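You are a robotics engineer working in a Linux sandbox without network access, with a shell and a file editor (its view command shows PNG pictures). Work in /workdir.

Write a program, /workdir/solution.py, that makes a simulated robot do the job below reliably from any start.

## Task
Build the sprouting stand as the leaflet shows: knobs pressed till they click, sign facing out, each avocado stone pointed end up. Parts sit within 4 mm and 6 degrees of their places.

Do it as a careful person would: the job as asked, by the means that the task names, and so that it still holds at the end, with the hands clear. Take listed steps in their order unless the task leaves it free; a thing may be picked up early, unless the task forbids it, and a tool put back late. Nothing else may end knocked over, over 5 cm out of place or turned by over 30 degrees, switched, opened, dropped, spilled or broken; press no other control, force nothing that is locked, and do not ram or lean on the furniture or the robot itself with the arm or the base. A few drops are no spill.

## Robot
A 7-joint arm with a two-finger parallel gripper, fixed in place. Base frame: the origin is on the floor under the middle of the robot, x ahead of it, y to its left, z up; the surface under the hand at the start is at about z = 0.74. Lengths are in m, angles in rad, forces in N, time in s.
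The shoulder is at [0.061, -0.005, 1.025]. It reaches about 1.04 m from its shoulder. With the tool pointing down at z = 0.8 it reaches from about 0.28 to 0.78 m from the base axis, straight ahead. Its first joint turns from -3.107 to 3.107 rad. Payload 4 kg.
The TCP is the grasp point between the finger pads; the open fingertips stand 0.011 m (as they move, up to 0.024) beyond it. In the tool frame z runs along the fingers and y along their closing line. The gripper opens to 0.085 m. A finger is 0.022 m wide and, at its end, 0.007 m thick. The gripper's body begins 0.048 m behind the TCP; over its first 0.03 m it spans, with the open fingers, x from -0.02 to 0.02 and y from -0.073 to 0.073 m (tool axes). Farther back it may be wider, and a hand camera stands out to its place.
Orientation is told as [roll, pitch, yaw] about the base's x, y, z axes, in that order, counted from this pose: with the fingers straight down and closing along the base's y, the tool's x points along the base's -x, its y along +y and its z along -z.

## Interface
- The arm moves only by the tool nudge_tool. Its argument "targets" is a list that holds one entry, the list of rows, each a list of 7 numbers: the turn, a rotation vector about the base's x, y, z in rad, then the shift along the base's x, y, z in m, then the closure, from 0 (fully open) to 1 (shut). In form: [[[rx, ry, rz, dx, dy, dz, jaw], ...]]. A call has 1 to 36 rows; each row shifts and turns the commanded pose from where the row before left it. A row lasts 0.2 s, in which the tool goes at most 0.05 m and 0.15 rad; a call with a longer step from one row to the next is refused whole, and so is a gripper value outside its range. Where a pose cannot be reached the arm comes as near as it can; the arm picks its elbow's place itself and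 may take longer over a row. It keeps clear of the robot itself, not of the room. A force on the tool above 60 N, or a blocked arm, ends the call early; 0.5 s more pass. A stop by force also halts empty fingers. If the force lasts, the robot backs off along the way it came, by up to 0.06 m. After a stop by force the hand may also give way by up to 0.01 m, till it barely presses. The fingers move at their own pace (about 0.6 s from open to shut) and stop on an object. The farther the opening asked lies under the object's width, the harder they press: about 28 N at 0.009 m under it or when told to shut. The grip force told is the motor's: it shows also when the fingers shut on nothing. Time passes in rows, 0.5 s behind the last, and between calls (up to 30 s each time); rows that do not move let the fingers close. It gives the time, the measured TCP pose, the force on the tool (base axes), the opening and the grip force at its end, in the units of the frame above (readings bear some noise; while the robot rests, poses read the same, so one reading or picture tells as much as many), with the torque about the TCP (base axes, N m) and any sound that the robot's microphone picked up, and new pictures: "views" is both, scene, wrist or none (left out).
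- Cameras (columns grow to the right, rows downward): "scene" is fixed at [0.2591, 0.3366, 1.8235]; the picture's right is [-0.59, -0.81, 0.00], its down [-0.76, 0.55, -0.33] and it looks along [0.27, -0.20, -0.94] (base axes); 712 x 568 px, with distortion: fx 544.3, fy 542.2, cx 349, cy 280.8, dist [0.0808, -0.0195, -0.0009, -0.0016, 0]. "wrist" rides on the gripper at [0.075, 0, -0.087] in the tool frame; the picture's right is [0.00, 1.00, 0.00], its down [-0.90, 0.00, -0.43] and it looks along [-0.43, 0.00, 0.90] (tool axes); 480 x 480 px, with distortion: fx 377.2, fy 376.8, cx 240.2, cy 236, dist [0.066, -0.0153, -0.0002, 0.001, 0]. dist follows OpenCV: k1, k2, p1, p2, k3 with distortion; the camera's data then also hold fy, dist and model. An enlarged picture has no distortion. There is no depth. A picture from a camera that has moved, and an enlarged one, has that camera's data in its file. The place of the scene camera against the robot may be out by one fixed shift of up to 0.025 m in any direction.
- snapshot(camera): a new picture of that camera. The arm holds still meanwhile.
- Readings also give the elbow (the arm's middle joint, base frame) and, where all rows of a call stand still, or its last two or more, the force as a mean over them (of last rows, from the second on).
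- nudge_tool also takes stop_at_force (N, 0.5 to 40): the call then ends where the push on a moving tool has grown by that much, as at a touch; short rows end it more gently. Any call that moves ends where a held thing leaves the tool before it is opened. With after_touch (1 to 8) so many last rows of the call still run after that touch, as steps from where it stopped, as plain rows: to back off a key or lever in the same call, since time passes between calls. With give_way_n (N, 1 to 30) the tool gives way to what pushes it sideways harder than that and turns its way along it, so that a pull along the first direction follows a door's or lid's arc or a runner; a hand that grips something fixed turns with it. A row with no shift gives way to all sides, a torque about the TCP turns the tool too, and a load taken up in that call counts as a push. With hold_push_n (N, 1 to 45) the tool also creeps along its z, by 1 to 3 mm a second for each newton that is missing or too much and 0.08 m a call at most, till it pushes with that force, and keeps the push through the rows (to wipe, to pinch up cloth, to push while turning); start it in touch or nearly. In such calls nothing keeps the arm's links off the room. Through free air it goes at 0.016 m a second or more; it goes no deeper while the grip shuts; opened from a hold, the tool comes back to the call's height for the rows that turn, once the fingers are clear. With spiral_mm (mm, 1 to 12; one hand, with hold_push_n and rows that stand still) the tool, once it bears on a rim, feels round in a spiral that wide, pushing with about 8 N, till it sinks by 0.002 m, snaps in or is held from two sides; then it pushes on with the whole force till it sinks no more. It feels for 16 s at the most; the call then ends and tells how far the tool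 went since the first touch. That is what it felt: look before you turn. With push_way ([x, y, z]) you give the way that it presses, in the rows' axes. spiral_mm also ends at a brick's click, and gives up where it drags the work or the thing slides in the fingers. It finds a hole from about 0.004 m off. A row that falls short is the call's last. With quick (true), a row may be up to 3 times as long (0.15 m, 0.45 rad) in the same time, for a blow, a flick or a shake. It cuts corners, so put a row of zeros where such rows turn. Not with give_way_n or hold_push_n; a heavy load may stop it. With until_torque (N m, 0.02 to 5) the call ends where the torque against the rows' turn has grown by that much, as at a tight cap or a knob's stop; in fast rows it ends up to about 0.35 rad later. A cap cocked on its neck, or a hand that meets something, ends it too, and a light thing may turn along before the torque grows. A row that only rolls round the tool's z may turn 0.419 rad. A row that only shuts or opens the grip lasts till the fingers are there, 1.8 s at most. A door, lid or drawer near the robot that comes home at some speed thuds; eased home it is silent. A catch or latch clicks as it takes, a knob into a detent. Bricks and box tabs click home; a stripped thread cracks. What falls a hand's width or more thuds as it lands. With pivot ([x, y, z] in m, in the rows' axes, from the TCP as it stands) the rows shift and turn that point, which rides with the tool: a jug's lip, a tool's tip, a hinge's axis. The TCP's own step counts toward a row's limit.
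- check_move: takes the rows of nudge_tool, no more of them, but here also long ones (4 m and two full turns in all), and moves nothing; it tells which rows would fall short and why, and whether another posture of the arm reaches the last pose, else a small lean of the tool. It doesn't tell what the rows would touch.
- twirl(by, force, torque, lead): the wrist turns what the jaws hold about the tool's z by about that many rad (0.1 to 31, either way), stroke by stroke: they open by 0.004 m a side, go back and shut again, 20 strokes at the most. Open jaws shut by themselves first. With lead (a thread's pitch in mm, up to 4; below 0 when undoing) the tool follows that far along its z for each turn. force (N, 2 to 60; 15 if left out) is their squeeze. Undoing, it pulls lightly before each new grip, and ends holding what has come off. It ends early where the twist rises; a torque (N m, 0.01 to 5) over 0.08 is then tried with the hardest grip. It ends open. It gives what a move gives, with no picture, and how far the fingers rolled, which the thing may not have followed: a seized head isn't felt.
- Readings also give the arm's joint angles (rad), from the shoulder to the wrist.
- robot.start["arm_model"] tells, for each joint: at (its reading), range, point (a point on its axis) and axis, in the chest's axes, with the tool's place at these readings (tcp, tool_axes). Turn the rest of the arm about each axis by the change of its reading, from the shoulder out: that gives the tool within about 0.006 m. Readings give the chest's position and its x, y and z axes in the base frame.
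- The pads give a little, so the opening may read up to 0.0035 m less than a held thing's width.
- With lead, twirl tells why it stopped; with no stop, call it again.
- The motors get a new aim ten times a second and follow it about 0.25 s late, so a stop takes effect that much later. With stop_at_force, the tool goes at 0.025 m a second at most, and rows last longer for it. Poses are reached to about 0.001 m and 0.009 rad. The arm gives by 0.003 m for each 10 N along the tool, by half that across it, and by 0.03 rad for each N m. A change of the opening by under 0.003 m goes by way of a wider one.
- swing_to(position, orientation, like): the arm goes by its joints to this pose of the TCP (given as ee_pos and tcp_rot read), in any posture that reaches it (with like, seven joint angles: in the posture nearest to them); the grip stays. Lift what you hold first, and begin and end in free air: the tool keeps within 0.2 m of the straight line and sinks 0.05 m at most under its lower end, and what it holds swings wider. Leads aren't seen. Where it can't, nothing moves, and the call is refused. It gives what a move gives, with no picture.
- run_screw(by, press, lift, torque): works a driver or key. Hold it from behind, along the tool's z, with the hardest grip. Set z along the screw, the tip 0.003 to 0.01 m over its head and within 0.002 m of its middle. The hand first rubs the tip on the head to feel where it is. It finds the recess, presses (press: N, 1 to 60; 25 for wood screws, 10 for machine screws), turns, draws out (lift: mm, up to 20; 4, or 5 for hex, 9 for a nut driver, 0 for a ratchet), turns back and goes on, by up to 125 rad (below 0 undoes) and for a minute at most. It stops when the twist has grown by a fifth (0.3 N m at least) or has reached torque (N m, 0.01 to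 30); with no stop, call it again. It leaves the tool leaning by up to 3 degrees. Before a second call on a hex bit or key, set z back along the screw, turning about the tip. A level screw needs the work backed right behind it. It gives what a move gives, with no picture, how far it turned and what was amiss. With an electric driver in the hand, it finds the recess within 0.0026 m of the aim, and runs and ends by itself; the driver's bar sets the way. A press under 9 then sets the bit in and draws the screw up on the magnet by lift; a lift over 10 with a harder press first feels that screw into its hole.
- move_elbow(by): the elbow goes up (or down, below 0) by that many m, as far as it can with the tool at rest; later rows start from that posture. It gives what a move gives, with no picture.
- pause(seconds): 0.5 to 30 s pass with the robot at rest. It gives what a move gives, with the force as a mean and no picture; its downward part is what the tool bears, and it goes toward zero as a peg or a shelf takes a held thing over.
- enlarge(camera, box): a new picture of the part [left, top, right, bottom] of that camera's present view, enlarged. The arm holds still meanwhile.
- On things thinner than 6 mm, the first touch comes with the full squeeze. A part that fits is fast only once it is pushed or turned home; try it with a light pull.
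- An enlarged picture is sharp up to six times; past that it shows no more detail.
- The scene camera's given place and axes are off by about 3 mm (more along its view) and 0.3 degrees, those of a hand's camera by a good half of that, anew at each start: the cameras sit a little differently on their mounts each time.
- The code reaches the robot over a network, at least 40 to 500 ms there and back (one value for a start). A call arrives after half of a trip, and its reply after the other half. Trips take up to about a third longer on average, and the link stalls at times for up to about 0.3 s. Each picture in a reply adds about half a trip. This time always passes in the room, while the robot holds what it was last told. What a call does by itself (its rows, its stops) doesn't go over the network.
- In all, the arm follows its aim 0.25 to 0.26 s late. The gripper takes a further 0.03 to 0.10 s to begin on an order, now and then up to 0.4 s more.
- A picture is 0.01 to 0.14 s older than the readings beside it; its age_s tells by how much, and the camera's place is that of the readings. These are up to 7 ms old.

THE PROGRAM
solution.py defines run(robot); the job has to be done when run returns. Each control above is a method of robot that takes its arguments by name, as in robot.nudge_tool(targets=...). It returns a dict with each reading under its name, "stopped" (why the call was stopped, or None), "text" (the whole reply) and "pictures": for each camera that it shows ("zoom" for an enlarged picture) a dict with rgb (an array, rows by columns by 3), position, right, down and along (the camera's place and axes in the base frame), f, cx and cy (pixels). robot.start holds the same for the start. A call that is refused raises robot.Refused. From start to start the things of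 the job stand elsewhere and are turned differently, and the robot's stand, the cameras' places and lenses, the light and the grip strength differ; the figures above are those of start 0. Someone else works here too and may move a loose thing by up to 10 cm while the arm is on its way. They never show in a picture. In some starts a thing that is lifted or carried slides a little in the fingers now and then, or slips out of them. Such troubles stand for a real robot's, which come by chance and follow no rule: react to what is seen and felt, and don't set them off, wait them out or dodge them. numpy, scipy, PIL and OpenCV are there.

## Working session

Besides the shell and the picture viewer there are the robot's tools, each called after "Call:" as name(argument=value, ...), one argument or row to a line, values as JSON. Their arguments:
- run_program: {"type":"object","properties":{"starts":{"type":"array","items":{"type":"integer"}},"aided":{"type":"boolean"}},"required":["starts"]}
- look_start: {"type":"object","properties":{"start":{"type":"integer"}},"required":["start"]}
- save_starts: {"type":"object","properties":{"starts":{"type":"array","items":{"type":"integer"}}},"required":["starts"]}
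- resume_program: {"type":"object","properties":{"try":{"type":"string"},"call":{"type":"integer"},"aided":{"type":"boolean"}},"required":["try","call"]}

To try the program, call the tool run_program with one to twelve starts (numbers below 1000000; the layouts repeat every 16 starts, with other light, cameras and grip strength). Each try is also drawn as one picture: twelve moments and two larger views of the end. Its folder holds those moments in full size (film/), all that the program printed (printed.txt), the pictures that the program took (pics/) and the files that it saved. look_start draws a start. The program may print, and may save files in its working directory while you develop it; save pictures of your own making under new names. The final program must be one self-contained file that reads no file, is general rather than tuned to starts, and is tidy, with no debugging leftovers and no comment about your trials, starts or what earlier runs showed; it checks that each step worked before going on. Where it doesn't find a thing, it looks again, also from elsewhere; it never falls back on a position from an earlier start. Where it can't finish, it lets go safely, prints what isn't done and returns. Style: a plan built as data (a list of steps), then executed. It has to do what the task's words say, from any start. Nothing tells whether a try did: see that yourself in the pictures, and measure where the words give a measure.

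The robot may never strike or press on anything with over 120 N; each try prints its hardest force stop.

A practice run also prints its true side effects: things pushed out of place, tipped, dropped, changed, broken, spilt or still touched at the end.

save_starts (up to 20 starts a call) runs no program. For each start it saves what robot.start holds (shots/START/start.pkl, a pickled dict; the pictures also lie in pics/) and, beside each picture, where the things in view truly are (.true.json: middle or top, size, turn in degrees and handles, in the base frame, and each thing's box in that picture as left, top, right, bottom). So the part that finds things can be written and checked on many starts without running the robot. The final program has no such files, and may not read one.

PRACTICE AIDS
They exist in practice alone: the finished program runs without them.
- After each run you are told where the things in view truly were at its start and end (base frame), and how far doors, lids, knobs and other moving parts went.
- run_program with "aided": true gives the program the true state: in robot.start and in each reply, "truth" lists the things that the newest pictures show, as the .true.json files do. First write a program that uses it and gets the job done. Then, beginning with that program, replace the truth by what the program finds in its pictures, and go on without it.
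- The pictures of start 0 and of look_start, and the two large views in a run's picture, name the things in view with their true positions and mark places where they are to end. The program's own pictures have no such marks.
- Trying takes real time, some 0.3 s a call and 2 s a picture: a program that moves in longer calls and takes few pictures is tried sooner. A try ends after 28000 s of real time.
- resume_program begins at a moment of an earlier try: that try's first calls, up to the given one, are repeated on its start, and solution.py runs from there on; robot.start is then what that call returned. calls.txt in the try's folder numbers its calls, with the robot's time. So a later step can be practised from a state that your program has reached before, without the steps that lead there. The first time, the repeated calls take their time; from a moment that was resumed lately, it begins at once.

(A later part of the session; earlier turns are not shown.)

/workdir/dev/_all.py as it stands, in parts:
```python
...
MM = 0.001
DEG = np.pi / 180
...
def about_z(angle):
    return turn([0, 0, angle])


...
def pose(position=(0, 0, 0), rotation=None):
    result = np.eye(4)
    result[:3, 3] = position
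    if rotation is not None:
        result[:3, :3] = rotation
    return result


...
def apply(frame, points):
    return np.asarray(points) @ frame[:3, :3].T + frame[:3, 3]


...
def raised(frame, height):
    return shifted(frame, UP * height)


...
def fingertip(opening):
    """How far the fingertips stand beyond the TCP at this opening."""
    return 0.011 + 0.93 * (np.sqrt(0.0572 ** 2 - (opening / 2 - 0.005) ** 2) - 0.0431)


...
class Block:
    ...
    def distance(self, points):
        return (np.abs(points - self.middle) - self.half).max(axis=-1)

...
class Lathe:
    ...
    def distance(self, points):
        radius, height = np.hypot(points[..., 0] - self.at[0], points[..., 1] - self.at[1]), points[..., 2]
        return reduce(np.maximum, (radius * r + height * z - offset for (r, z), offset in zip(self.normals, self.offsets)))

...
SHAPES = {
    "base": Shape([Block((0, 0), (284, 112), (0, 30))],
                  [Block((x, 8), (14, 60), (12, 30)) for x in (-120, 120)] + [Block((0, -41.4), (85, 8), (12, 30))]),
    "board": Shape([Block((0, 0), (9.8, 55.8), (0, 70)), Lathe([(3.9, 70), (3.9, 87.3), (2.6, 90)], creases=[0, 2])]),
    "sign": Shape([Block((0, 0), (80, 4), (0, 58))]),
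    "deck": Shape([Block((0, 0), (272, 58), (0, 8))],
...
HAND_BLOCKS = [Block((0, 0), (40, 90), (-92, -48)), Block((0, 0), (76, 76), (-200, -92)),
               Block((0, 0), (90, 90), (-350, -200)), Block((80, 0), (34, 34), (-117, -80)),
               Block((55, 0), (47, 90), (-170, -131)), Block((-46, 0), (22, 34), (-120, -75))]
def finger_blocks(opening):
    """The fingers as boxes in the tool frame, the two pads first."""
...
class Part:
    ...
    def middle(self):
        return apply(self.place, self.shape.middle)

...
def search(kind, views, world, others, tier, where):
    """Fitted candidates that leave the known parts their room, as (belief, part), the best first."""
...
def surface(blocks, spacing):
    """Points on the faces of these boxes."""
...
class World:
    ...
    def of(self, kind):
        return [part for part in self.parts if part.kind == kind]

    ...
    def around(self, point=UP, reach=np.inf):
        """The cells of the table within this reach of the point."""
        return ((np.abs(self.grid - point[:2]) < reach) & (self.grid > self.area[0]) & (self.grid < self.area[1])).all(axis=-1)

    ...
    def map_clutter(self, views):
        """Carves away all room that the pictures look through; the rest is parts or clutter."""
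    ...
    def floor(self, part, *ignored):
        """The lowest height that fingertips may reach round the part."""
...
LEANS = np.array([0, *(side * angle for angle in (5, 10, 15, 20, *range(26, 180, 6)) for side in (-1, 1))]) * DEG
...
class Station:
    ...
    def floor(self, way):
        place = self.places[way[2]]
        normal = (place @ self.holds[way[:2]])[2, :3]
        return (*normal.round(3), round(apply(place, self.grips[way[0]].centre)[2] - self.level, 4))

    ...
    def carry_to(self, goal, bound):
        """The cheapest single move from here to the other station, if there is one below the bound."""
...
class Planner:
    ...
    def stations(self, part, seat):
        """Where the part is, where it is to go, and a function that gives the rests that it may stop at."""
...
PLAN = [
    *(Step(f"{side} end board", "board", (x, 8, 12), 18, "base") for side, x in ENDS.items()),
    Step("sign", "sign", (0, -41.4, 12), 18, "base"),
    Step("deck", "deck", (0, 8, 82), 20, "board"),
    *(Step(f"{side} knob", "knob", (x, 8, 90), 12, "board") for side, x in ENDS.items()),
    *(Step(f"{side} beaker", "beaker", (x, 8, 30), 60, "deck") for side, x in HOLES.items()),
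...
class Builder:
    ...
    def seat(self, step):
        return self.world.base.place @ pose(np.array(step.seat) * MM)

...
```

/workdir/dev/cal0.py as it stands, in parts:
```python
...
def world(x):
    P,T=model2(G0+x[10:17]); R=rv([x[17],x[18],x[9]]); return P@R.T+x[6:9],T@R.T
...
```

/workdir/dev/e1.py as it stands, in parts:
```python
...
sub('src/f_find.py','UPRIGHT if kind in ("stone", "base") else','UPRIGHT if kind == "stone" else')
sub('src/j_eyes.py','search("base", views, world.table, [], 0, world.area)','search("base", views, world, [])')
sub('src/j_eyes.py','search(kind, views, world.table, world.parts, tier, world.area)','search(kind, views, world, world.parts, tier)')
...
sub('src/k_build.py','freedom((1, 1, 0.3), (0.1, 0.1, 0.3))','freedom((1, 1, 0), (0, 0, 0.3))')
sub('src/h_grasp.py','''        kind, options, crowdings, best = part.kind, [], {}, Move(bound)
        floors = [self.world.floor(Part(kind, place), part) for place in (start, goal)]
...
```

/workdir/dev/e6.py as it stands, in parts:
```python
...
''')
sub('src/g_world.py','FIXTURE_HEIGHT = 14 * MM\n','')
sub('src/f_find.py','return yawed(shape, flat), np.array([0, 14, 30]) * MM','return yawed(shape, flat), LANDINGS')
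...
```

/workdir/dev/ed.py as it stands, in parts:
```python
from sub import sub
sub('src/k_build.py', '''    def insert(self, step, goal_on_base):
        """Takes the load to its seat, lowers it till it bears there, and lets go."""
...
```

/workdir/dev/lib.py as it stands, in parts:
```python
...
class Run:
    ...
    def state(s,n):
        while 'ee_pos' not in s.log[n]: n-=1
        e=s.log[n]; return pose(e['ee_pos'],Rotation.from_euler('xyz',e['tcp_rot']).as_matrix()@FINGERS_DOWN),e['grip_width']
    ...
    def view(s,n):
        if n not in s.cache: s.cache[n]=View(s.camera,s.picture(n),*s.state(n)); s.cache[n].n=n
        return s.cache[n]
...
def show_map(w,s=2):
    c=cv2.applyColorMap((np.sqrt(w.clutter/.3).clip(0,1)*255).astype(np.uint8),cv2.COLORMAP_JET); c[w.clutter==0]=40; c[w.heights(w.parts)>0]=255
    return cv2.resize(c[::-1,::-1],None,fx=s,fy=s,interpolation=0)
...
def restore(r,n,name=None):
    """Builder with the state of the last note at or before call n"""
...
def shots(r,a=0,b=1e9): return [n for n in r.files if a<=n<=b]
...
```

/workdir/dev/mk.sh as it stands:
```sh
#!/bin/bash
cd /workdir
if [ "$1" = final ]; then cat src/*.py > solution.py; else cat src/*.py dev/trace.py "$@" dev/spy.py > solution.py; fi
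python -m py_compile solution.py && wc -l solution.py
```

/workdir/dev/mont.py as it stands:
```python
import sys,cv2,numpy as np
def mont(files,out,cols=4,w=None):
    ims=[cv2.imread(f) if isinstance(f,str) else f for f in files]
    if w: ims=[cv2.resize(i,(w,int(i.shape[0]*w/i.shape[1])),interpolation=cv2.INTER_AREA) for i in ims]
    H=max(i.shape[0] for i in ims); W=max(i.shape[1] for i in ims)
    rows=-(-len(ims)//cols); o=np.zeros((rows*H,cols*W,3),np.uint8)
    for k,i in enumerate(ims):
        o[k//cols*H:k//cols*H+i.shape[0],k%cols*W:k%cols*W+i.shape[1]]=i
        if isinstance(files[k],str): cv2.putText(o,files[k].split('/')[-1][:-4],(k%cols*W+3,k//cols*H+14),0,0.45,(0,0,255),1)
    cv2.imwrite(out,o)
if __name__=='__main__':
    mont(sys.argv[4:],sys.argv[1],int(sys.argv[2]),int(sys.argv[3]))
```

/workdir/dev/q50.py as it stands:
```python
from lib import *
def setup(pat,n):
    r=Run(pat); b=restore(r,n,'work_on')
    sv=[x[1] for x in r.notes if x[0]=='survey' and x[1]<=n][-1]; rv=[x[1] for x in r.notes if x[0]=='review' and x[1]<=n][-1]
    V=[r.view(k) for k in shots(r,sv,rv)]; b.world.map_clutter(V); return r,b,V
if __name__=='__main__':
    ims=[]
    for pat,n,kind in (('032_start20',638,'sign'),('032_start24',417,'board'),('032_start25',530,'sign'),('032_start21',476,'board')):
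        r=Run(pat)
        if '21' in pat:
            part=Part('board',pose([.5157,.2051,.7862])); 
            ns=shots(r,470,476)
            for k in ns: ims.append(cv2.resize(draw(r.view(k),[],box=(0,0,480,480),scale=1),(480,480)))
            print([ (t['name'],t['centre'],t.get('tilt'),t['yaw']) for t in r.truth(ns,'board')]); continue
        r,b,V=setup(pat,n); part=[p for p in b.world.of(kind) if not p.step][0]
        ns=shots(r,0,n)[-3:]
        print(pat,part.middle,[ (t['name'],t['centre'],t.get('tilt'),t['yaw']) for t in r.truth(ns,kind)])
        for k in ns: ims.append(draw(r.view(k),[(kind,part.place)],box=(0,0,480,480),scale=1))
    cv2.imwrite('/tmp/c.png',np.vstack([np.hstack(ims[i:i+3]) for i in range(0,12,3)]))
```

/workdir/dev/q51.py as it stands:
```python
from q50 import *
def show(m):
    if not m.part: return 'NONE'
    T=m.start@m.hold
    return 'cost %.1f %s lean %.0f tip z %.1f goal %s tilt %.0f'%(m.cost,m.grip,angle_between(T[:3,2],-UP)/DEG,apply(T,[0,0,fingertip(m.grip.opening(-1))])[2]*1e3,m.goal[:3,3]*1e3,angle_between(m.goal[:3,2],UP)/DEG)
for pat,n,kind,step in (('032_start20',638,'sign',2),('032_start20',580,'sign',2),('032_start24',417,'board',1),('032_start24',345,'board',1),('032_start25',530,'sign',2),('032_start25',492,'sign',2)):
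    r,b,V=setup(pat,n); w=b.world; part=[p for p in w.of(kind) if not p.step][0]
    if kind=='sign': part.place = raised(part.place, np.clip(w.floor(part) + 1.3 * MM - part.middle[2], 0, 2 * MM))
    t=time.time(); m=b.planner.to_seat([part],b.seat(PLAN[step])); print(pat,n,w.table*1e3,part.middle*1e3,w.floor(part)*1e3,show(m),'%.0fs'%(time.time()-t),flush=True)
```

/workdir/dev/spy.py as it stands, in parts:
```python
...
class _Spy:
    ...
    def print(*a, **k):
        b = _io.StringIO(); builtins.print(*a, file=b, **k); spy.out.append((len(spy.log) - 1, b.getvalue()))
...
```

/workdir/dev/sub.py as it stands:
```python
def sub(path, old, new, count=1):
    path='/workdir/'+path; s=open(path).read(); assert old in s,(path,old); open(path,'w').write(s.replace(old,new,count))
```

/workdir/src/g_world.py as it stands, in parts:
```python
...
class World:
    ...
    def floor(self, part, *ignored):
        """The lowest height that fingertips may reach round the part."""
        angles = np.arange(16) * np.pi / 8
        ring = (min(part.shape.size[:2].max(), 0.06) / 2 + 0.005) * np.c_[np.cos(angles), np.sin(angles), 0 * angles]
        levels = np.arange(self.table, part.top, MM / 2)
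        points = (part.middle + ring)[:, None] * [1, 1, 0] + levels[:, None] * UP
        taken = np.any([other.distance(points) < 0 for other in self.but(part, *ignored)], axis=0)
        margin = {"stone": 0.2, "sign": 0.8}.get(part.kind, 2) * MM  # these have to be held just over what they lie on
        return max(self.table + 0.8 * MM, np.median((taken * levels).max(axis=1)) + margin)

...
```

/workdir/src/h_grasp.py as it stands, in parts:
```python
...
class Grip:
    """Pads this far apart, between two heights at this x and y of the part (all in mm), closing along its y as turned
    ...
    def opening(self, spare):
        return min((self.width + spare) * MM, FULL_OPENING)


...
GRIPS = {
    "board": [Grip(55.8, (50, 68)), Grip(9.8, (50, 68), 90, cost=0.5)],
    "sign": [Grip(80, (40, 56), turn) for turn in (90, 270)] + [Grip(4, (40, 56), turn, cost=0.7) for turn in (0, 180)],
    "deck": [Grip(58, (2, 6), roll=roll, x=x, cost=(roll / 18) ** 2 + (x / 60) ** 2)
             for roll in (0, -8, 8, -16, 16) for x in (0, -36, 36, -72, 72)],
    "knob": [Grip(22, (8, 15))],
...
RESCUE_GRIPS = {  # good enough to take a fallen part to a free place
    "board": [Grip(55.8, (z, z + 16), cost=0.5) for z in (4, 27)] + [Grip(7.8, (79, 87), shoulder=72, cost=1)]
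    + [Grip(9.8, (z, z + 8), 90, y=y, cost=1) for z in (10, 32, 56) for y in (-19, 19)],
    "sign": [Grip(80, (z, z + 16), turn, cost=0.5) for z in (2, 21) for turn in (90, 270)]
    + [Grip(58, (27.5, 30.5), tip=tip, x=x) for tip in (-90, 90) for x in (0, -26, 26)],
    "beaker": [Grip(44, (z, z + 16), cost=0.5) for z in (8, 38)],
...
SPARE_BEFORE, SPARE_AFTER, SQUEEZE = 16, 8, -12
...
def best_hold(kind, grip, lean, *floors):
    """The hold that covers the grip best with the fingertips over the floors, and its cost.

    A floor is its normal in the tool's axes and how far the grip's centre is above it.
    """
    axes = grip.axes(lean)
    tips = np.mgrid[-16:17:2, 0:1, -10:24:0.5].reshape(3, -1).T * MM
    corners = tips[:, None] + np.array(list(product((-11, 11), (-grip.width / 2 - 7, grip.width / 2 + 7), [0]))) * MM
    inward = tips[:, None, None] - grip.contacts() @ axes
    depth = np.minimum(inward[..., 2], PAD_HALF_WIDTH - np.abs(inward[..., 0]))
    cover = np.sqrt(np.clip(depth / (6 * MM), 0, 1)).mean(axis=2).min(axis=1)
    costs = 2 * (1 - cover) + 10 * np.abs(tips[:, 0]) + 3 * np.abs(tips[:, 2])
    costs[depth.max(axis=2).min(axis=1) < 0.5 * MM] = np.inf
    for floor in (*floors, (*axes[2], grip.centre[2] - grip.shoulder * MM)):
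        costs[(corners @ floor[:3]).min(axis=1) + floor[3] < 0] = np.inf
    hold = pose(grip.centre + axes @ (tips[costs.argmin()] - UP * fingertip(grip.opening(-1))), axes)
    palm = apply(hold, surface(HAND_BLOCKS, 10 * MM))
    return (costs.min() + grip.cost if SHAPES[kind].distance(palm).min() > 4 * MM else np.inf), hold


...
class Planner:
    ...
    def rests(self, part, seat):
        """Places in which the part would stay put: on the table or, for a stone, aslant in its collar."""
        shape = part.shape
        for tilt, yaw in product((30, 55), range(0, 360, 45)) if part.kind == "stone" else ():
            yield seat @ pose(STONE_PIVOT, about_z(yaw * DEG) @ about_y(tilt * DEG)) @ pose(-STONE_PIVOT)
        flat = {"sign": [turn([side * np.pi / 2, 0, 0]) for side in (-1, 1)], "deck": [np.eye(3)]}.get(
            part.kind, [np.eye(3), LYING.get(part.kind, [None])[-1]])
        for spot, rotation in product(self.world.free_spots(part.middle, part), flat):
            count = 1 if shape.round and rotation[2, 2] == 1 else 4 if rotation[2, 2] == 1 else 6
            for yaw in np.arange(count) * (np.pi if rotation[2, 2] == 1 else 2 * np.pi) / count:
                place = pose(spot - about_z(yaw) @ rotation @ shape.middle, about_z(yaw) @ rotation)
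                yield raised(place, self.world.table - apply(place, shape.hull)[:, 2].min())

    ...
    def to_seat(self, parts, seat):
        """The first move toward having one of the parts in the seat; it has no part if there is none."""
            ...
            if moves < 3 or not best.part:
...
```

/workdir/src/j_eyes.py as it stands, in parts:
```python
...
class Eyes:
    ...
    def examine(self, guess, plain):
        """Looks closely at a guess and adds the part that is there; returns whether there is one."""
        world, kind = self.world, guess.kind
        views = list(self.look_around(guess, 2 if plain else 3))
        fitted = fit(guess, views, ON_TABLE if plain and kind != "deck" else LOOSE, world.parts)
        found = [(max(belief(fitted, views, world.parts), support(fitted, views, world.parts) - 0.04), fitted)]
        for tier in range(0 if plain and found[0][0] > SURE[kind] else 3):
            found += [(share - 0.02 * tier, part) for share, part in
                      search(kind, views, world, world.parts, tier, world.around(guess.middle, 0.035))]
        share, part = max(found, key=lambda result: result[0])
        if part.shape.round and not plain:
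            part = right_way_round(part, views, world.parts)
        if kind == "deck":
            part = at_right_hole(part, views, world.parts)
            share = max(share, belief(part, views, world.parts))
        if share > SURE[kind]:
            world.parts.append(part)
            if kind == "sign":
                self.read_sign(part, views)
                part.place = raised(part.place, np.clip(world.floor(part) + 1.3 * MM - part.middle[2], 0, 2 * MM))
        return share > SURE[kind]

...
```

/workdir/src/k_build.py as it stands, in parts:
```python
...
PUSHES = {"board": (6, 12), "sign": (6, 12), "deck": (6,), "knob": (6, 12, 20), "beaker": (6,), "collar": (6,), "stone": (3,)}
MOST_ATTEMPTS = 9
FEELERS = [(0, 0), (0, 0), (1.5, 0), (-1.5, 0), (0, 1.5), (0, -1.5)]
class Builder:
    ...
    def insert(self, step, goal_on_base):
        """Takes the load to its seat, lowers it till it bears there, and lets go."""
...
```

```bash
cd /workdir/dev; cat > q53.py <<'EOF'
from q50 import *
for pat,n,kind,step in (('032_start20',638,'sign',2),):
    r,b,V=setup(pat,n); w=b.world; part=[p for p in w.of(kind) if not p.step][0]
    if kind=='sign': part.place = raised(part.place, np.clip(w.floor(part) + 1.3 * MM - part.middle[2], 0, 2 * MM))
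    start,goal,rests=b.planner.stations(part,b.seat(PLAN[step]))
    for g in range(4): print('goal',g,[(round(LEANS[l]/DEG),round(float(goal.costs[g,l].min()),1)) for l in np.argsort(LEANS) if np.isfinite(goal.costs[g,l].min())])
    for s in rests():
        a=start.carry_to(s,24); c=s.carry_to(goal,24)
        print((s.places[0][:3,3]*1e3).round(),s.places[0][:3,2],s.places[0][2,1].round(),'%.1f %.1f'%(a.cost,c.cost))
    cv2.imwrite('/tmp/m.png',show_map(w,3))
EOF
export OMP_NUM_THREADS=1 OPENBLAS_NUM_THREADS=1; timeout 500 python q53.py
```

```text
goal 0 []
goal 1 [(-44, 2.1), (-38, 1.4), (-32, 0.9), (-26, 0.6), (-20, 0.3), (-15, 0.2), (-10, 0.1), (-5, 0.0), (0, 0.1), (5, 0.4), (10, 1.3)]
goal 2 [(-44, 2.4), (-38, 1.7), (-32, 1.2), (-26, 0.9), (-20, 0.7), (-15, 0.6), (-10, 0.5), (-5, 0.5), (0, 0.4), (5, 0.4), (10, 0.5), (15, 0.6), (20, 0.9), (26, 1.3), (32, 1.7), (38, 2.2), (44, 2.6), (50, 3.1), (56, 3.6)]
goal 3 [(-44, 2.4), (-38, 1.7), (-32, 1.2), (-26, 0.9), (-20, 0.7), (-15, 0.6), (-10, 0.5), (-5, 0.4), (0, 0.4), (5, 0.5), (10, 0.5), (15, 0.6), (20, 0.8), (26, 1.2), (32, 1.6), (38, 2.1), (44, 2.7), (50, 3.2)]
[390. 461. 741.] [0. 1. 0.] -1.0 1.8 24.0
[415. 476. 741.] [-0.87  0.5   0.  ] -1.0 1.8 24.0
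[415. 505. 741.] [-0.87 -0.5   0.  ] -1.0 1.8 24.0
[390. 519. 741.] [-0. -1.  0.] -1.0 1.8 24.0
[365. 505. 741.] [ 0.87 -0.5   0.  ] -1.0 1.8 24.0
[365. 476. 741.] [0.87 0.5  0.  ] -1.0 1.8 24.0
[390. 519. 741.] [ 0. -1.  0.] 1.0 24.0 24.0
[365. 505. 741.] [ 0.87 -0.5   0.  ] 1.0 24.0 5.4
[365. 476. 741.] [0.87 0.5  0.  ] 1.0 24.0 24.0
[390. 461. 741.] [0. 1. 0.] 1.0 24.0 24.0
[415. 476. 741.] [-0.87  0.5   0.  ] 1.0 24.0 5.4
[415. 505. 741.] [-0.87 -0.5   0.  ] 1.0 24.0 24.0
[345. 371. 741.] [0. 1. 0.] -1.0 1.8 24.0
[370. 386. 741.] [-0.87  0.5   0.  ] -1.0 1.8 24.0
[370. 415. 741.] [-0.87 -0.5   0.  ] -1.0 1.8 24.0
[345. 429. 741.] [-0. -1.  0.] -1.0 1.8 24.0
[320. 415. 741.] [ 0.87 -0.5   0.  ] -1.0 1.8 24.0
[320. 386. 741.] [0.87 0.5  0.  ] -1.0 1.8 24.0
[345. 429. 741.] [ 0. -1.  0.] 1.0 24.0 24.0
[320. 415. 741.] [ 0.87 -0.5   0.  ] 1.0 24.0 6.3
[320. 386. 741.] [0.87 0.5  0.  ] 1.0 24.0 24.0
[345. 371. 741.] [0. 1. 0.] 1.0 24.0 24.0
[370. 386. 741.] [-0.87  0.5   0.  ] 1.0 24.0 5.9
[370. 415. 741.] [-0.87 -0.5   0.  ] 1.0 24.0 24.0
[305. 516. 741.] [0. 1. 0.] -1.0 1.8 24.0
[330. 531. 741.] [-0.87  0.5   0.  ] -1.0 1.8 24.0
[330. 560. 741.] [-0.87 -0.5   0.  ] -1.0 1.9 24.0
[305. 574. 741.] [-0. -1.  0.] -1.0 1.8 24.0
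[280. 560. 741.] [ 0.87 -0.5   0.  ] -1.0 1.8 24.0
[280. 531. 741.] [0.87 0.5  0.  ] -1.0 1.8 24.0
[305. 574. 741.] [ 0. -1.  0.] 1.0 24.0 24.0
[280. 560. 741.] [ 0.87 -0.5   0.  ] 1.0 24.0 5.4
[280. 531. 741.] [0.87 0.5  0.  ] 1.0 24.0 24.0
[305. 516. 741.] [0. 1. 0.] 1.0 24.0 24.0
[330. 531. 741.] [-0.87  0.5   0.  ] 1.0 24.0 5.3
[330. 560. 741.] [-0.87 -0.5   0.  ] 1.0 24.0 24.0
```

```bash
cd /workdir && python - <<'EOF'
import sys; sys.path.insert(0,'dev')
from sub import sub
sub('src/h_grasp.py','''    + [Grip(9.8, (z, z + 8), 90, y=y, cost=1) for z in (10, 32, 56) for y in (-19, 19)],''',
'''    + [Grip(9.8, (z, z + 8), 90, y=y, cost=1) for z in (10, 32, 56) for y in (-19, 19)]
    + [Grip(70, (33, 37), tip=tip, y=y, cost=1) for tip in (-90, 90) for y in (-20, 20)],''')
sub('src/h_grasp.py','''    palm = apply(hold, surface(HAND_BLOCKS, 10 * MM))
    return (costs.min() + grip.cost if SHAPES[kind].distance(palm).min() > 4 * MM else np.inf), hold
''','''    palm, pads = (SHAPES[kind].distance(apply(hold, surface(blocks, spacing * MM))).min()
                  for blocks, spacing in ((HAND_BLOCKS, 10), (finger_blocks(grip.opening(SPARE_AFTER))[:2], 3)))
    return (costs.min() + grip.cost if palm > 4 * MM and pads > 0 else np.inf), hold
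''')
sub('src/h_grasp.py','''on the table or, for a stone, aslant in its collar."""
        shape = part.shape
''','''on the table, a stone aslant in its collar, the sign facing in."""
        shape = part.shape
        if part.kind == "sign":
            yield seat @ pose(rotation=about_z(np.pi))
''')
sub('src/k_build.py','MOST_ATTEMPTS = 9','MOST_ATTEMPTS = 12')
EOF
cd dev; cat > q54.py <<'EOF'
from lib import *
# which holds does the pad check now rule out?
for kind in GRIPS:
    for grip in GRIPS[kind]+RESCUE_GRIPS.get(kind,[]):
        out=[]
        for lean in LEANS:
            c,hold=best_hold(kind,grip,lean)
            palm=SHAPES[kind].distance(apply(hold,surface(HAND_BLOCKS,.01))).min()
            if not np.isfinite(c) and palm>.004:
                pads=SHAPES[kind].distance(apply(hold,surface(finger_blocks(grip.opening(8))[:2],.003))).min()
                if pads<=0: out.append(round(lean/DEG))
        if out: print(kind,grip,sorted(out))
EOF
export OMP_NUM_THREADS=1 OPENBLAS_NUM_THREADS=1; timeout 500 python q54.py; timeout 500 python q51.py
cat > q55.py <<'EOF'
from q50 import *
r=Run('032_start21'); b=restore(r,469,'find_all'); w=b.world
sv=[x[1] for x in r.notes if x[0]=='survey' and x[1]<=469][-1]
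V=[r.view(k) for k in shots(r,sv,469)]; w.map_clutter(V)
t=time.time(); print([(round(s,2),(p.middle*1e3).round(),p.axis) for s,p in search('board',V,w,w.parts,1,w.around(np.array([.5,.2,0]),.2))[:4]],time.time()-t)
V=[r.view(k) for k in shots(r,470,476)]
t=time.time(); res=search('board',V,w,w.parts,1,w.around(np.array([.51,.2,0]),.035)); print([(round(s,2),(p.middle*1e3).round(),p.axis) for s,p in res[:4]],time.time()-t)
part=res[0][1]; w.parts.append(part); m=b.planner.to_seat([part],b.seat(PLAN[1])); print(m.cost,m.grip,m.goal)
EOF
timeout 500 python q55.py
```

```text
board Grip(width=7.8, heights=(79, 87), turn=0.0, tip=0.0, roll=0.0, x=0.0, y=0.0, shoulder=72, cost=1) [-152, -146, -140, -134, -128, -122, -116, 116, 122, 128, 134, 140, 146, 152]
board Grip(width=70, heights=(33, 37), turn=0.0, tip=-90, roll=0.0, x=0.0, y=-20, shoulder=-inf, cost=1) [-44, -38, -32, -26, -20, -15, -10, -5, 0, 5, 10, 15, 20, 26, 32, 38, 44]
board Grip(width=70, heights=(33, 37), turn=0.0, tip=-90, roll=0.0, x=0.0, y=20, shoulder=-inf, cost=1) [-176, -170, -164, -158, -152, -146, -140, -134, 134, 140, 146, 152, 158, 164, 170, 176]
board Grip(width=70, heights=(33, 37), turn=0.0, tip=90, roll=0.0, x=0.0, y=-20, shoulder=-inf, cost=1) [-176, -170, -164, -158, -152, -146, -140, -134, 134, 140, 146, 152, 158, 164, 170, 176]
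board Grip(width=70, heights=(33, 37), turn=0.0, tip=90, roll=0.0, x=0.0, y=20, shoulder=-inf, cost=1) [-44, -38, -32, -26, -20, -15, -10, -5, 0, 5, 10, 15, 20, 26, 32, 38, 44]
032_start20 638 739.4040113421036 [534.6  502.89 758.5 ] 757.2040113421017 cost 10.0 Grip(width=80, heights=(40, 56), turn=270, tip=0.0, roll=0.0, x=0.0, y=0.0, shoulder=-inf, cost=0.0) lean 4 tip z 758.6 goal [330.11 530.5  741.4 ] tilt 90 4s
032_start20 580 739.4040113421036 [534.54 502.75 758.5 ] 757.2040113421017 cost 10.0 Grip(width=80, heights=(40, 56), turn=270, tip=0.0, roll=0.0, x=0.0, y=0.0, shoulder=-inf, cost=0.0) lean 4 tip z 758.7 goal [330.11 530.5  741.4 ] tilt 90 3s
032_start24 417 739.7122904107451 [578.89 478.27 774.65] 740.5122904107452 cost 9.6 Grip(width=70, heights=(33, 37), turn=0.0, tip=90, roll=0.0, x=0.0, y=20, shoulder=-inf, cost=1) lean 1 tip z 785.9 goal [292.5  341.03 744.61] tilt 90 0s
032_start24 345 739.7122904107451 [579.06 478.28 774.47] 740.5122904107452 cost 9.6 Grip(width=70, heights=(33, 37), turn=0.0, tip=90, roll=0.0, x=0.0, y=20, shoulder=-inf, cost=1) lean 1 tip z 785.7 goal [292.5  341.03 744.61] tilt 90 0s
032_start25 530 740.1261931723221 [468.47 211.49 742.23] 740.9261931723221 cost 6.0 Grip(width=80, heights=(40, 56), turn=90, tip=0.0, roll=0.0, x=0.0, y=0.0, shoulder=-inf, cost=0.0) lean 28 tip z 746.5 goal [428.65  87.9  752.13] tilt 0 1s
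032_start25 492 740.1261931723221 [468.69 211.63 742.23] 740.9261931723221 cost 6.0 Grip(width=80, heights=(40, 56), turn=90, tip=0.0, roll=0.0, x=0.0, y=0.0, shoulder=-inf, cost=0.0) lean 28 tip z 746.4 goal [428.66  87.89 752.13] tilt 0 1s
[(np.float64(0.6), array([504., 197., 799.]), array([ 0.15, -0.99, -0.  ])), (np.float64(0.33), array([507., 216., 792.]), array([-0.1 ,  0.99, -0.06])), (np.float64(0.26), array([360., 200., 794.]), array([-0.06,  0.01,  1.  ])), (np.float64(0.24), array([339., 190., 827.]), array([ 0.09, -0.39,  0.92]))] 23.411400318145752
[(np.float64(0.58), array([504., 198., 798.]), array([ 0.14, -0.99,  0.  ])), (np.float64(0.12), array([496., 228., 807.]), array([-0.09,  0.47,  0.88]))] 4.60542368888855
4.575089671384747 Grip(width=9.8, heights=(50, 68), turn=90, tip=0.0, roll=0.0, x=0.0, y=0.0, shoulder=-inf, cost=0.5) [[ 0.71 -0.71  0.    0.37]
 [ 0.71  0.71  0.    0.46]
 [ 0.    0.    1.    0.74]
 [ 0.    0.    0.    1.  ]]
```

```bash
cd /workdir && for f in runs/0[23]*_start*/out.txt; do grep -E "pick_up Move|^\[[0-9]+\] [a-z ]+: |DEVDROP|\] (insert|set_down)" $f | grep -A3 -E "pick_up Move\(\S+ sign\(.* t(8|9)[0-9]\." | cut -c1-110 | sed "s|^|$(basename $(dirname $f)) |"; done | grep -v -- "--" | head -120
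```

```text
025_start82 [191] pick_up Move(6.2 sign(294.7,513.8,741.9 y60.0 t90.1) w80 lean-38)
025_start82 [199] insert sign [  0.  -41.4  12. ]
025_start82 [218] pick_up Move(0.5 deck(677.1,287.0,757.5 y84.9 t0.3) w58 lean0)
025_start82 [229] insert deck [ 0.  8. 82.]
032_start25 [251] pick_up Move(8.5 sign(462.8,126.4,771.3 y153.7 t89.8) w58 lean0r0.0x-26)
032_start25 [261] set_down [440.1 430.5 742.1]
032_start25 [262] sign: the part left the fingers
032_start25 [305] pick_up Move(8.2 sign(419.0,392.4,741.5 y-131.8 t89.5) w58 lean-5r0.0x26)
032_start25 [315] set_down [320.1 550.5 742.1]
032_start25 [317] sign: the part left the fingers
032_start25 [360] pick_up Move(6.0 sign(359.4,490.1,741.7 y32.6 t89.4) w80 lean62)
032_start25 [369] insert sign [  0.  -41.4  12. ]
032_start25 [372] sign: the part left the fingers
032_start25 [408] sign: found no way to take hold of it
032_start25 [575] pick_up Move(8.3 sign(468.6,211.6,741.6 y170.2 t89.6) w80 lean92)
032_start25 [584] sign: the fingers did not get hold of the sign
032_start26 [234] pick_up Move(9.1 sign(448.2,403.8,741.7 y97.1 t89.7) w80 lean92)
032_start26 [246] set_down [330.1 480.5 741.7]
032_start26 [256] pick_up Move(6.1 sign(304.9,495.7,741.7 y-120.0 t89.8) w80 lean-38)
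032_start26 [266] insert sign [  0.  -41.4  12. ]
032_start26 [284] pick_up Move(16.4 sign(500.9,239.5,780.5 y89.9 t179.6) w80 lean140)
032_start26 [294] set_down [319.9 334.5 741.7]
032_start26 [308] pick_up Move(6.9 sign(344.5,320.1,741.8 y60.0 t89.7) w80 lean-38)
032_start26 [320] insert sign [  0.  -41.4  12. ]
032_start26 [340] pick_up Move(0.0 deck(674.3,235.8,757.9 y90.2 t0.2) w58 lean0)
032_start26 [349] insert deck [ 0.  8. 82.]
```

```bash
cd /workdir/dev && cat > q56.py <<'EOF'
from lib import *
for pat,spans in (('032_start25',[(255,262),(309,317),(364,372),(579,584)]),('032_start26',[(240,247),(260,267),(302,321)]),('025_start82',[(194,201)])):
    r=Run(pat)
    for a,b in spans:
        print(pat)
        for n in range(a,b+1):
            e=r.log[n]
            t=[t for t in e.get('truth') or [] if 'sign' in t['name']]
            if 'ee_pos' in e and e['call']=='nudge_tool':
                T,w=r.state(n); c=apply(T,[[x,y*(w/2+.001),fingertip(w)] for y in(-1,1) for x in(-.011,.011)])[:,2]*1e3
                print(n,e['call'],len(e['kw']['targets'][0]),'tipz',c.round(1),'w%.1f g%.1f'%(w*1e3,e['grasp_force']),e['wrist_force'],(e['stopped'] or '')[:50],e.get('heard'))
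            elif t: print(n,e['call'],t[0]['centre'],t[0].get('tilt'))
EOF
timeout 300 python q56.py
```

```text
032_start25
255 nudge_tool 2 tipz [809.1 809.1 809.1 809.1] w74.5 g0.0 [0.5, -0.2, -0.1]  None
256 nudge_tool 3 tipz [809.1 809.1 809.1 809.1] w74.5 g0.1 [-0.4, -0.5, 0.4]  None
257 nudge_tool 7 tipz [775.8 775.8 775.8 775.8] w74.5 g0.1 [0.1, -0.3, -0.3]  None
258 nudge_tool 3 tipz [777.3 777.3 777.3 777.3] w74.5 g0.0 [0.3, -0.1, -0.1]  None
259 nudge_tool 3 tipz [776.6 776.6 776.6 776.6] w74.5 g0.1 [-0.4, -0.3, -0.3]  None
260 nudge_tool 2 tipz [772.5 772.5 772.5 772.5] w58.2 g43.8 [0.1, 0.1, -0.2]  None
261 nudge_tool 3 tipz [798. 798. 798. 798.] w58.2 g44.0 [0.6, 1.0, 0.9]  None
262 nudge_tool 17 tipz [795.1 795.  795.3 795.2] w46.4 g0.1 [-0.9, -0.4, -0.9] stopped in row 13: the held thing left the tool; t None
032_start25
309 snapshot [0.419, 0.392, 0.742] 90
310 nudge_tool 2 tipz [779.8 777.8 779.3 777.3] w74.3 g0.1 [-1.2, -0.9, -0.3]  None
311 nudge_tool 3 tipz [780.1 778.1 779.6 777.6] w74.3 g0.0 [-0.1, -0.8, 1.2]  None
312 nudge_tool 7 tipz [748.3 746.3 747.8 745.8] w74.3 g0.2 [0.1, 0.1, 0.9]  None
313 nudge_tool 3 tipz [747.4 745.4 746.9 744.9] w74.3 g0.1 [0.0, 0.4, 1.2]  None
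314 nudge_tool 2 tipz [743.5 741.5 743.  741.1] w58.0 g43.8 [0.2, 0.0, 0.1]  None
315 nudge_tool 3 tipz [769.  767.  768.5 766.6] w58.0 g44.1 [0.1, 0.1, -0.6]  None
316 nudge_tool 4 tipz [807.5 805.5 807.  805.1] w58.0 g43.8 [-0.8, -0.4, 0.0]  None
317 nudge_tool 12 tipz [776.9 775.  776.5 774.6] w46.4 g0.1 [-2.2, 0.6, -0.6] stopped in row 7: the held thing left the tool; th None
032_start25
364 snapshot [0.36, 0.49, 0.742] 90
365 nudge_tool 2 tipz [786.  776.  786.4 776.3] w85.1 g0.2 [-0.2, -0.1, -0.2]  None
366 nudge_tool 3 tipz [785.2 775.  785.6 775.4] w85.1 g0.1 [0.0, -0.5, 0.0]  None
367 nudge_tool 7 tipz [753.3 743.1 753.7 743.5] w85.1 g0.1 [-0.4, -0.1, -0.5]  None
368 nudge_tool 2 tipz [752.  741.8 752.5 742.3] w79.9 g43.9 [0.4, 0.6, 2.7]  None
369 nudge_tool 3 tipz [776.5 766.3 776.9 766.6] w79.9 g43.8 [0.0, -0.5, -0.3]  None
370 nudge_tool 12 tipz [840.2 846.7 839.8 846.3] w78.8 g40.9 [0.5, 0.6, 0.2]  None
371 move_elbow [0.477, 0.276, 0.833] 45
372 nudge_tool 10 tipz [818.2 831.3 817.7 830.8] w68.5 g0.1 [-0.2, -0.2, 0.4] stopped in row 5: the held thing left the tool; th None
032_start25
579 nudge_tool 3 tipz [775.3 776.2 775.1 775.9] w85.3 g0.1 [0.2, 0.3, -0.9]  None
580 nudge_tool 7 tipz [741.7 742.6 741.5 742.3] w85.3 g0.1 [0.3, 0.1, 0.7]  None
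581 nudge_tool 3 tipz [743.9 744.8 743.7 744.5] w85.3 g0.1 [-0.1, 0.6, 0.1]  None
582 nudge_tool 2 tipz [742.5 743.4 743.3 744.2] w69.2 g2.9 [1.8, 0.7, 7.9]  None
583 nudge_tool 2 tipz [747.5 748.4 748.7 749.6] w85.3 g0.0 [-0.1, 0.7, 0.0]  None
584 nudge_tool 3 tipz [794.1 795.  793.7 794.6] w85.3 g0.1 [-0.5, -0.6, -0.6]  None
032_start26
240 nudge_tool 3 tipz [774.2 775.2 774.7 775.6] w85.0 g0.0 [-0.3, 0.5, -0.1]  None
241 nudge_tool 3 tipz [775.4 776.4 775.9 776.8] w85.0 g0.0 [0.8, 0.4, -0.1]  None
242 nudge_tool 3 tipz [774.4 775.4 774.9 775.8] w85.0 g0.2 [-0.2, 0.2, -0.1]  None
243 nudge_tool 7 tipz [742.1 743.1 742.6 743.5] w85.0 g0.3 [-0.3, 0.4, 0.2]  None
244 nudge_tool 3 tipz [742.9 743.9 743.4 744.3] w85.0 g0.1 [-0.2, -0.9, -0.3]  None
245 nudge_tool 2 tipz [741.  742.  741.4 742.4] w80.0 g35.2 [0.9, 0.0, 0.6]  None
246 nudge_tool 3 tipz [766.4 767.4 766.8 767.8] w80.0 g35.4 [-0.2, -0.1, -0.2]  None
247 nudge_tool 4 tipz [809.1 810.1 809.5 810.5] w80.0 g34.5 [-0.5, 0.4, -0.3]  None
032_start26
260 snapshot [0.304, 0.496, 0.742] 90
261 nudge_tool 2 tipz [774.2 791.5 774.  791.3] w85.1 g0.0 [0.5, -0.3, 0.2]  None
262 nudge_tool 3 tipz [774.  791.3 773.9 791.2] w85.1 g0.1 [0.4, -0.3, 0.2]  None
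263 nudge_tool 7 tipz [742.  759.3 741.8 759.1] w85.1 g0.1 [-0.7, 0.3, -0.4]  None
264 nudge_tool 3 tipz [742.2 759.5 742.  759.3] w85.1 g0.1 [0.0, 0.4, -0.3]  None
265 nudge_tool 2 tipz [741.3 758.6 741.1 758.4] w79.9 g34.9 [0.5, -0.1, 1.7]  None
266 nudge_tool 3 tipz [765.9 783.2 765.8 783.1] w79.9 g35.0 [0.0, 0.6, 0.7]  None
267 nudge_tool 12 tipz [813.8 816.4 814.1 816.8] w79.9 g34.7 [0.5, -0.4, 0.1]  None
032_start26
302 nudge_tool 3 tipz [766.4 783.3 766.5 783.4] w79.9 g34.4 [0.4, -0.1, 0.3]  None
303 nudge_tool 3 tipz [766.2 783.1 766.3 783.2] w79.9 g34.9 [0.6, 0.9, 0.3]  None
304 nudge_tool 3 tipz [766.  782.9 766.1 783. ] w79.9 g34.1 [-0.1, -0.2, -0.2]  None
305 nudge_tool 3 tipz [767.3 784.2 767.4 784.3] w79.9 g34.7 [0.5, -0.4, -0.5]  None
306 nudge_tool 13 tipz [741.1 758.  741.2 758.1] w79.9 g35.1 [0.0, -0.9, 1.6] stopped in row 13: the force on the tool changed b None
307 nudge_tool 2 tipz [742.4 759.3 742.5 759.4] w85.2 g0.1 [0.2, -0.2, -0.3]  None
308 nudge_tool 5 tipz [792.9 809.8 793.  809.9] w85.2 g0.0 [0.4, -1.0, -0.1]  None
309 nudge_tool 3 tipz [821.8 838.7 822.  838.9] w85.2 g0.1 [-0.7, 0.3, -0.8]  None
310 nudge_tool 23 tipz [826.9 826.9 826.7 826.7] w85.2 g0.0 [-0.1, 0.0, 0.6]  None
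311 move_elbow [0.345, 0.32, 0.742] 90
312 nudge_tool 22 tipz [821.5 838.7 821.6 838.8] w85.2 g0.1 [0.3, -0.1, -0.1]  None
313 move_elbow [0.345, 0.32, 0.742] 90
314 nudge_tool 4 tipz [791.8 809.1 791.8 809.1] w85.2 g0.0 [0.0, 0.0, -0.5]  None
315 snapshot [0.345, 0.32, 0.742] 90
316 nudge_tool 2 tipz [773.6 790.9 773.6 790.9] w85.2 g0.0 [-0.1, 0.2, 0.7]  None
317 nudge_tool 7 tipz [741.4 758.7 741.4 758.7] w85.2 g0.0 [-0.6, -0.2, 0.9]  None
318 nudge_tool 3 tipz [741.9 759.2 741.9 759.2] w85.2 g0.2 [0.9, -0.8, -0.5]  None
319 nudge_tool 2 tipz [740.7 757.9 740.8 758. ] w80.0 g34.7 [0.1, -0.6, -0.2]  None
320 nudge_tool 3 tipz [766.3 783.6 765.9 783.2] w80.0 g35.0 [-0.3, 0.5, 0.1]  None
321 nudge_tool 3 tipz [777.3 794.6 776.9 794.2] w80.0 g34.3 [-0.6, -0.5, 0.4]  None
025_start82
194 nudge_tool 2 tipz [774.9 792.3 775.  792.4] w85.1 g0.0 [1.2, -0.8, 0.6]  None
195 nudge_tool 3 tipz [774.1 791.6 774.1 791.6] w85.1 g0.0 [0.2, 0.1, 0.3]  None
196 nudge_tool 7 tipz [741.4 758.8 741.5 758.9] w85.1 g0.1 [0.0, -0.4, 0.2]  None
197 nudge_tool 3 tipz [741.3 758.7 741.4 758.8] w85.1 g0.0 [0.4, 0.1, 0.5]  None
198 nudge_tool 2 tipz [740.3 757.7 740.4 757.8] w79.8 g41.0 [1.1, 0.3, -0.1]  None
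199 nudge_tool 3 tipz [766.2 783.6 766.2 783.6] w79.8 g40.7 [-0.2, 1.6, -0.4]  None
200 nudge_tool 13 tipz [798.5 807.1 798.5 807.1] w79.8 g40.3 [0.2, 0.0, -0.3]  None
201 nudge_tool 13 tipz [805.1 801.7 805.3 801.9] w79.8 g39.9 [0.1, 1.1, -0.4]  None
```

```bash
cd /workdir && python - <<'EOF'
import sys; sys.path.insert(0,'dev')
from sub import sub
sub('src/g_world.py','''        margin = {"stone": 0.2, "sign": 0.8}.get(part.kind, 2) * MM  # these have to be held just over what they lie on
        return max(self.table + 0.8 * MM, np.median((taken * levels).max(axis=1)) + margin)''',
'''        margin = {"stone": 0.2, "sign": -0.4}.get(part.kind, 2) * MM  # these may have to be held right on what they lie on
        return max(self.table + min(margin, 0.8 * MM), np.median((taken * levels).max(axis=1)) + margin)''')
sub('src/j_eyes.py','''                part.place = raised(part.place, np.clip(world.floor(part) + 1.3 * MM - part.middle[2], 0, 2 * MM))
''','')
EOF
cd dev; sed -i '/if kind==.sign.: part.place = raised/d' q51.py; export OMP_NUM_THREADS=1 OPENBLAS_NUM_THREADS=1; timeout 500 python q51.py | cut -c1-330
cat > dropflat.py <<'EOF'
DROP_KINDS=('board','sign')
EARLY=1.5
TILT=0.4
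del PLAN[3:]
Builder.look_over_stand=lambda s: True
EOF
cd ..; dev/mk.sh dev/drop.py dev/dropflat.py
```

```text
032_start20 638 739.4040113421036 [534.6  502.89 757.1 ] 756.0040113421018 cost 10.1 Grip(width=58, heights=(27.5, 30.5), turn=0.0, tip=90, roll=0.0, x=-26, y=0.0, shoulder=-inf, cost=0.0) lean 2 tip z 757.3 goal [279.89 559.5  741.4 ] tilt 90 3s
032_start20 580 739.4040113421036 [534.54 502.75 757.26] 756.0040113421018 cost 10.1 Grip(width=80, heights=(40, 56), turn=270, tip=0.0, roll=0.0, x=0.0, y=0.0, shoulder=-inf, cost=0.0) lean 4 tip z 757.2 goal [330.11 530.5  741.4 ] tilt 90 3s
032_start24 417 739.7122904107451 [578.89 478.27 774.65] 740.5122904107452 cost 9.6 Grip(width=70, heights=(33, 37), turn=0.0, tip=90, roll=0.0, x=0.0, y=20, shoulder=-inf, cost=1) lean 1 tip z 785.9 goal [292.5  341.03 744.61] tilt 90 0s
032_start24 345 739.7122904107451 [579.06 478.28 774.47] 740.5122904107452 cost 9.6 Grip(width=70, heights=(33, 37), turn=0.0, tip=90, roll=0.0, x=0.0, y=20, shoulder=-inf, cost=1) lean 1 tip z 785.7 goal [292.5  341.03 744.61] tilt 90 0s
032_start25 530 740.1261931723221 [468.47 211.49 741.59] 739.7261931723222 cost 5.9 Grip(width=80, heights=(40, 56), turn=90, tip=0.0, roll=0.0, x=0.0, y=0.0, shoulder=-inf, cost=0.0) lean 28 tip z 745.2 goal [428.65  87.9  752.13] tilt 0 1s
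032_start25 492 740.1261931723221 [468.69 211.63 741.19] 739.7261931723222 cost 6.0 Grip(width=80, heights=(40, 56), turn=90, tip=0.0, roll=0.0, x=0.0, y=0.0, shoulder=-inf, cost=0.0) lean 28 tip z 745.4 goal [428.66  87.89 752.13] tilt 0 1s
2133 solution.py
```

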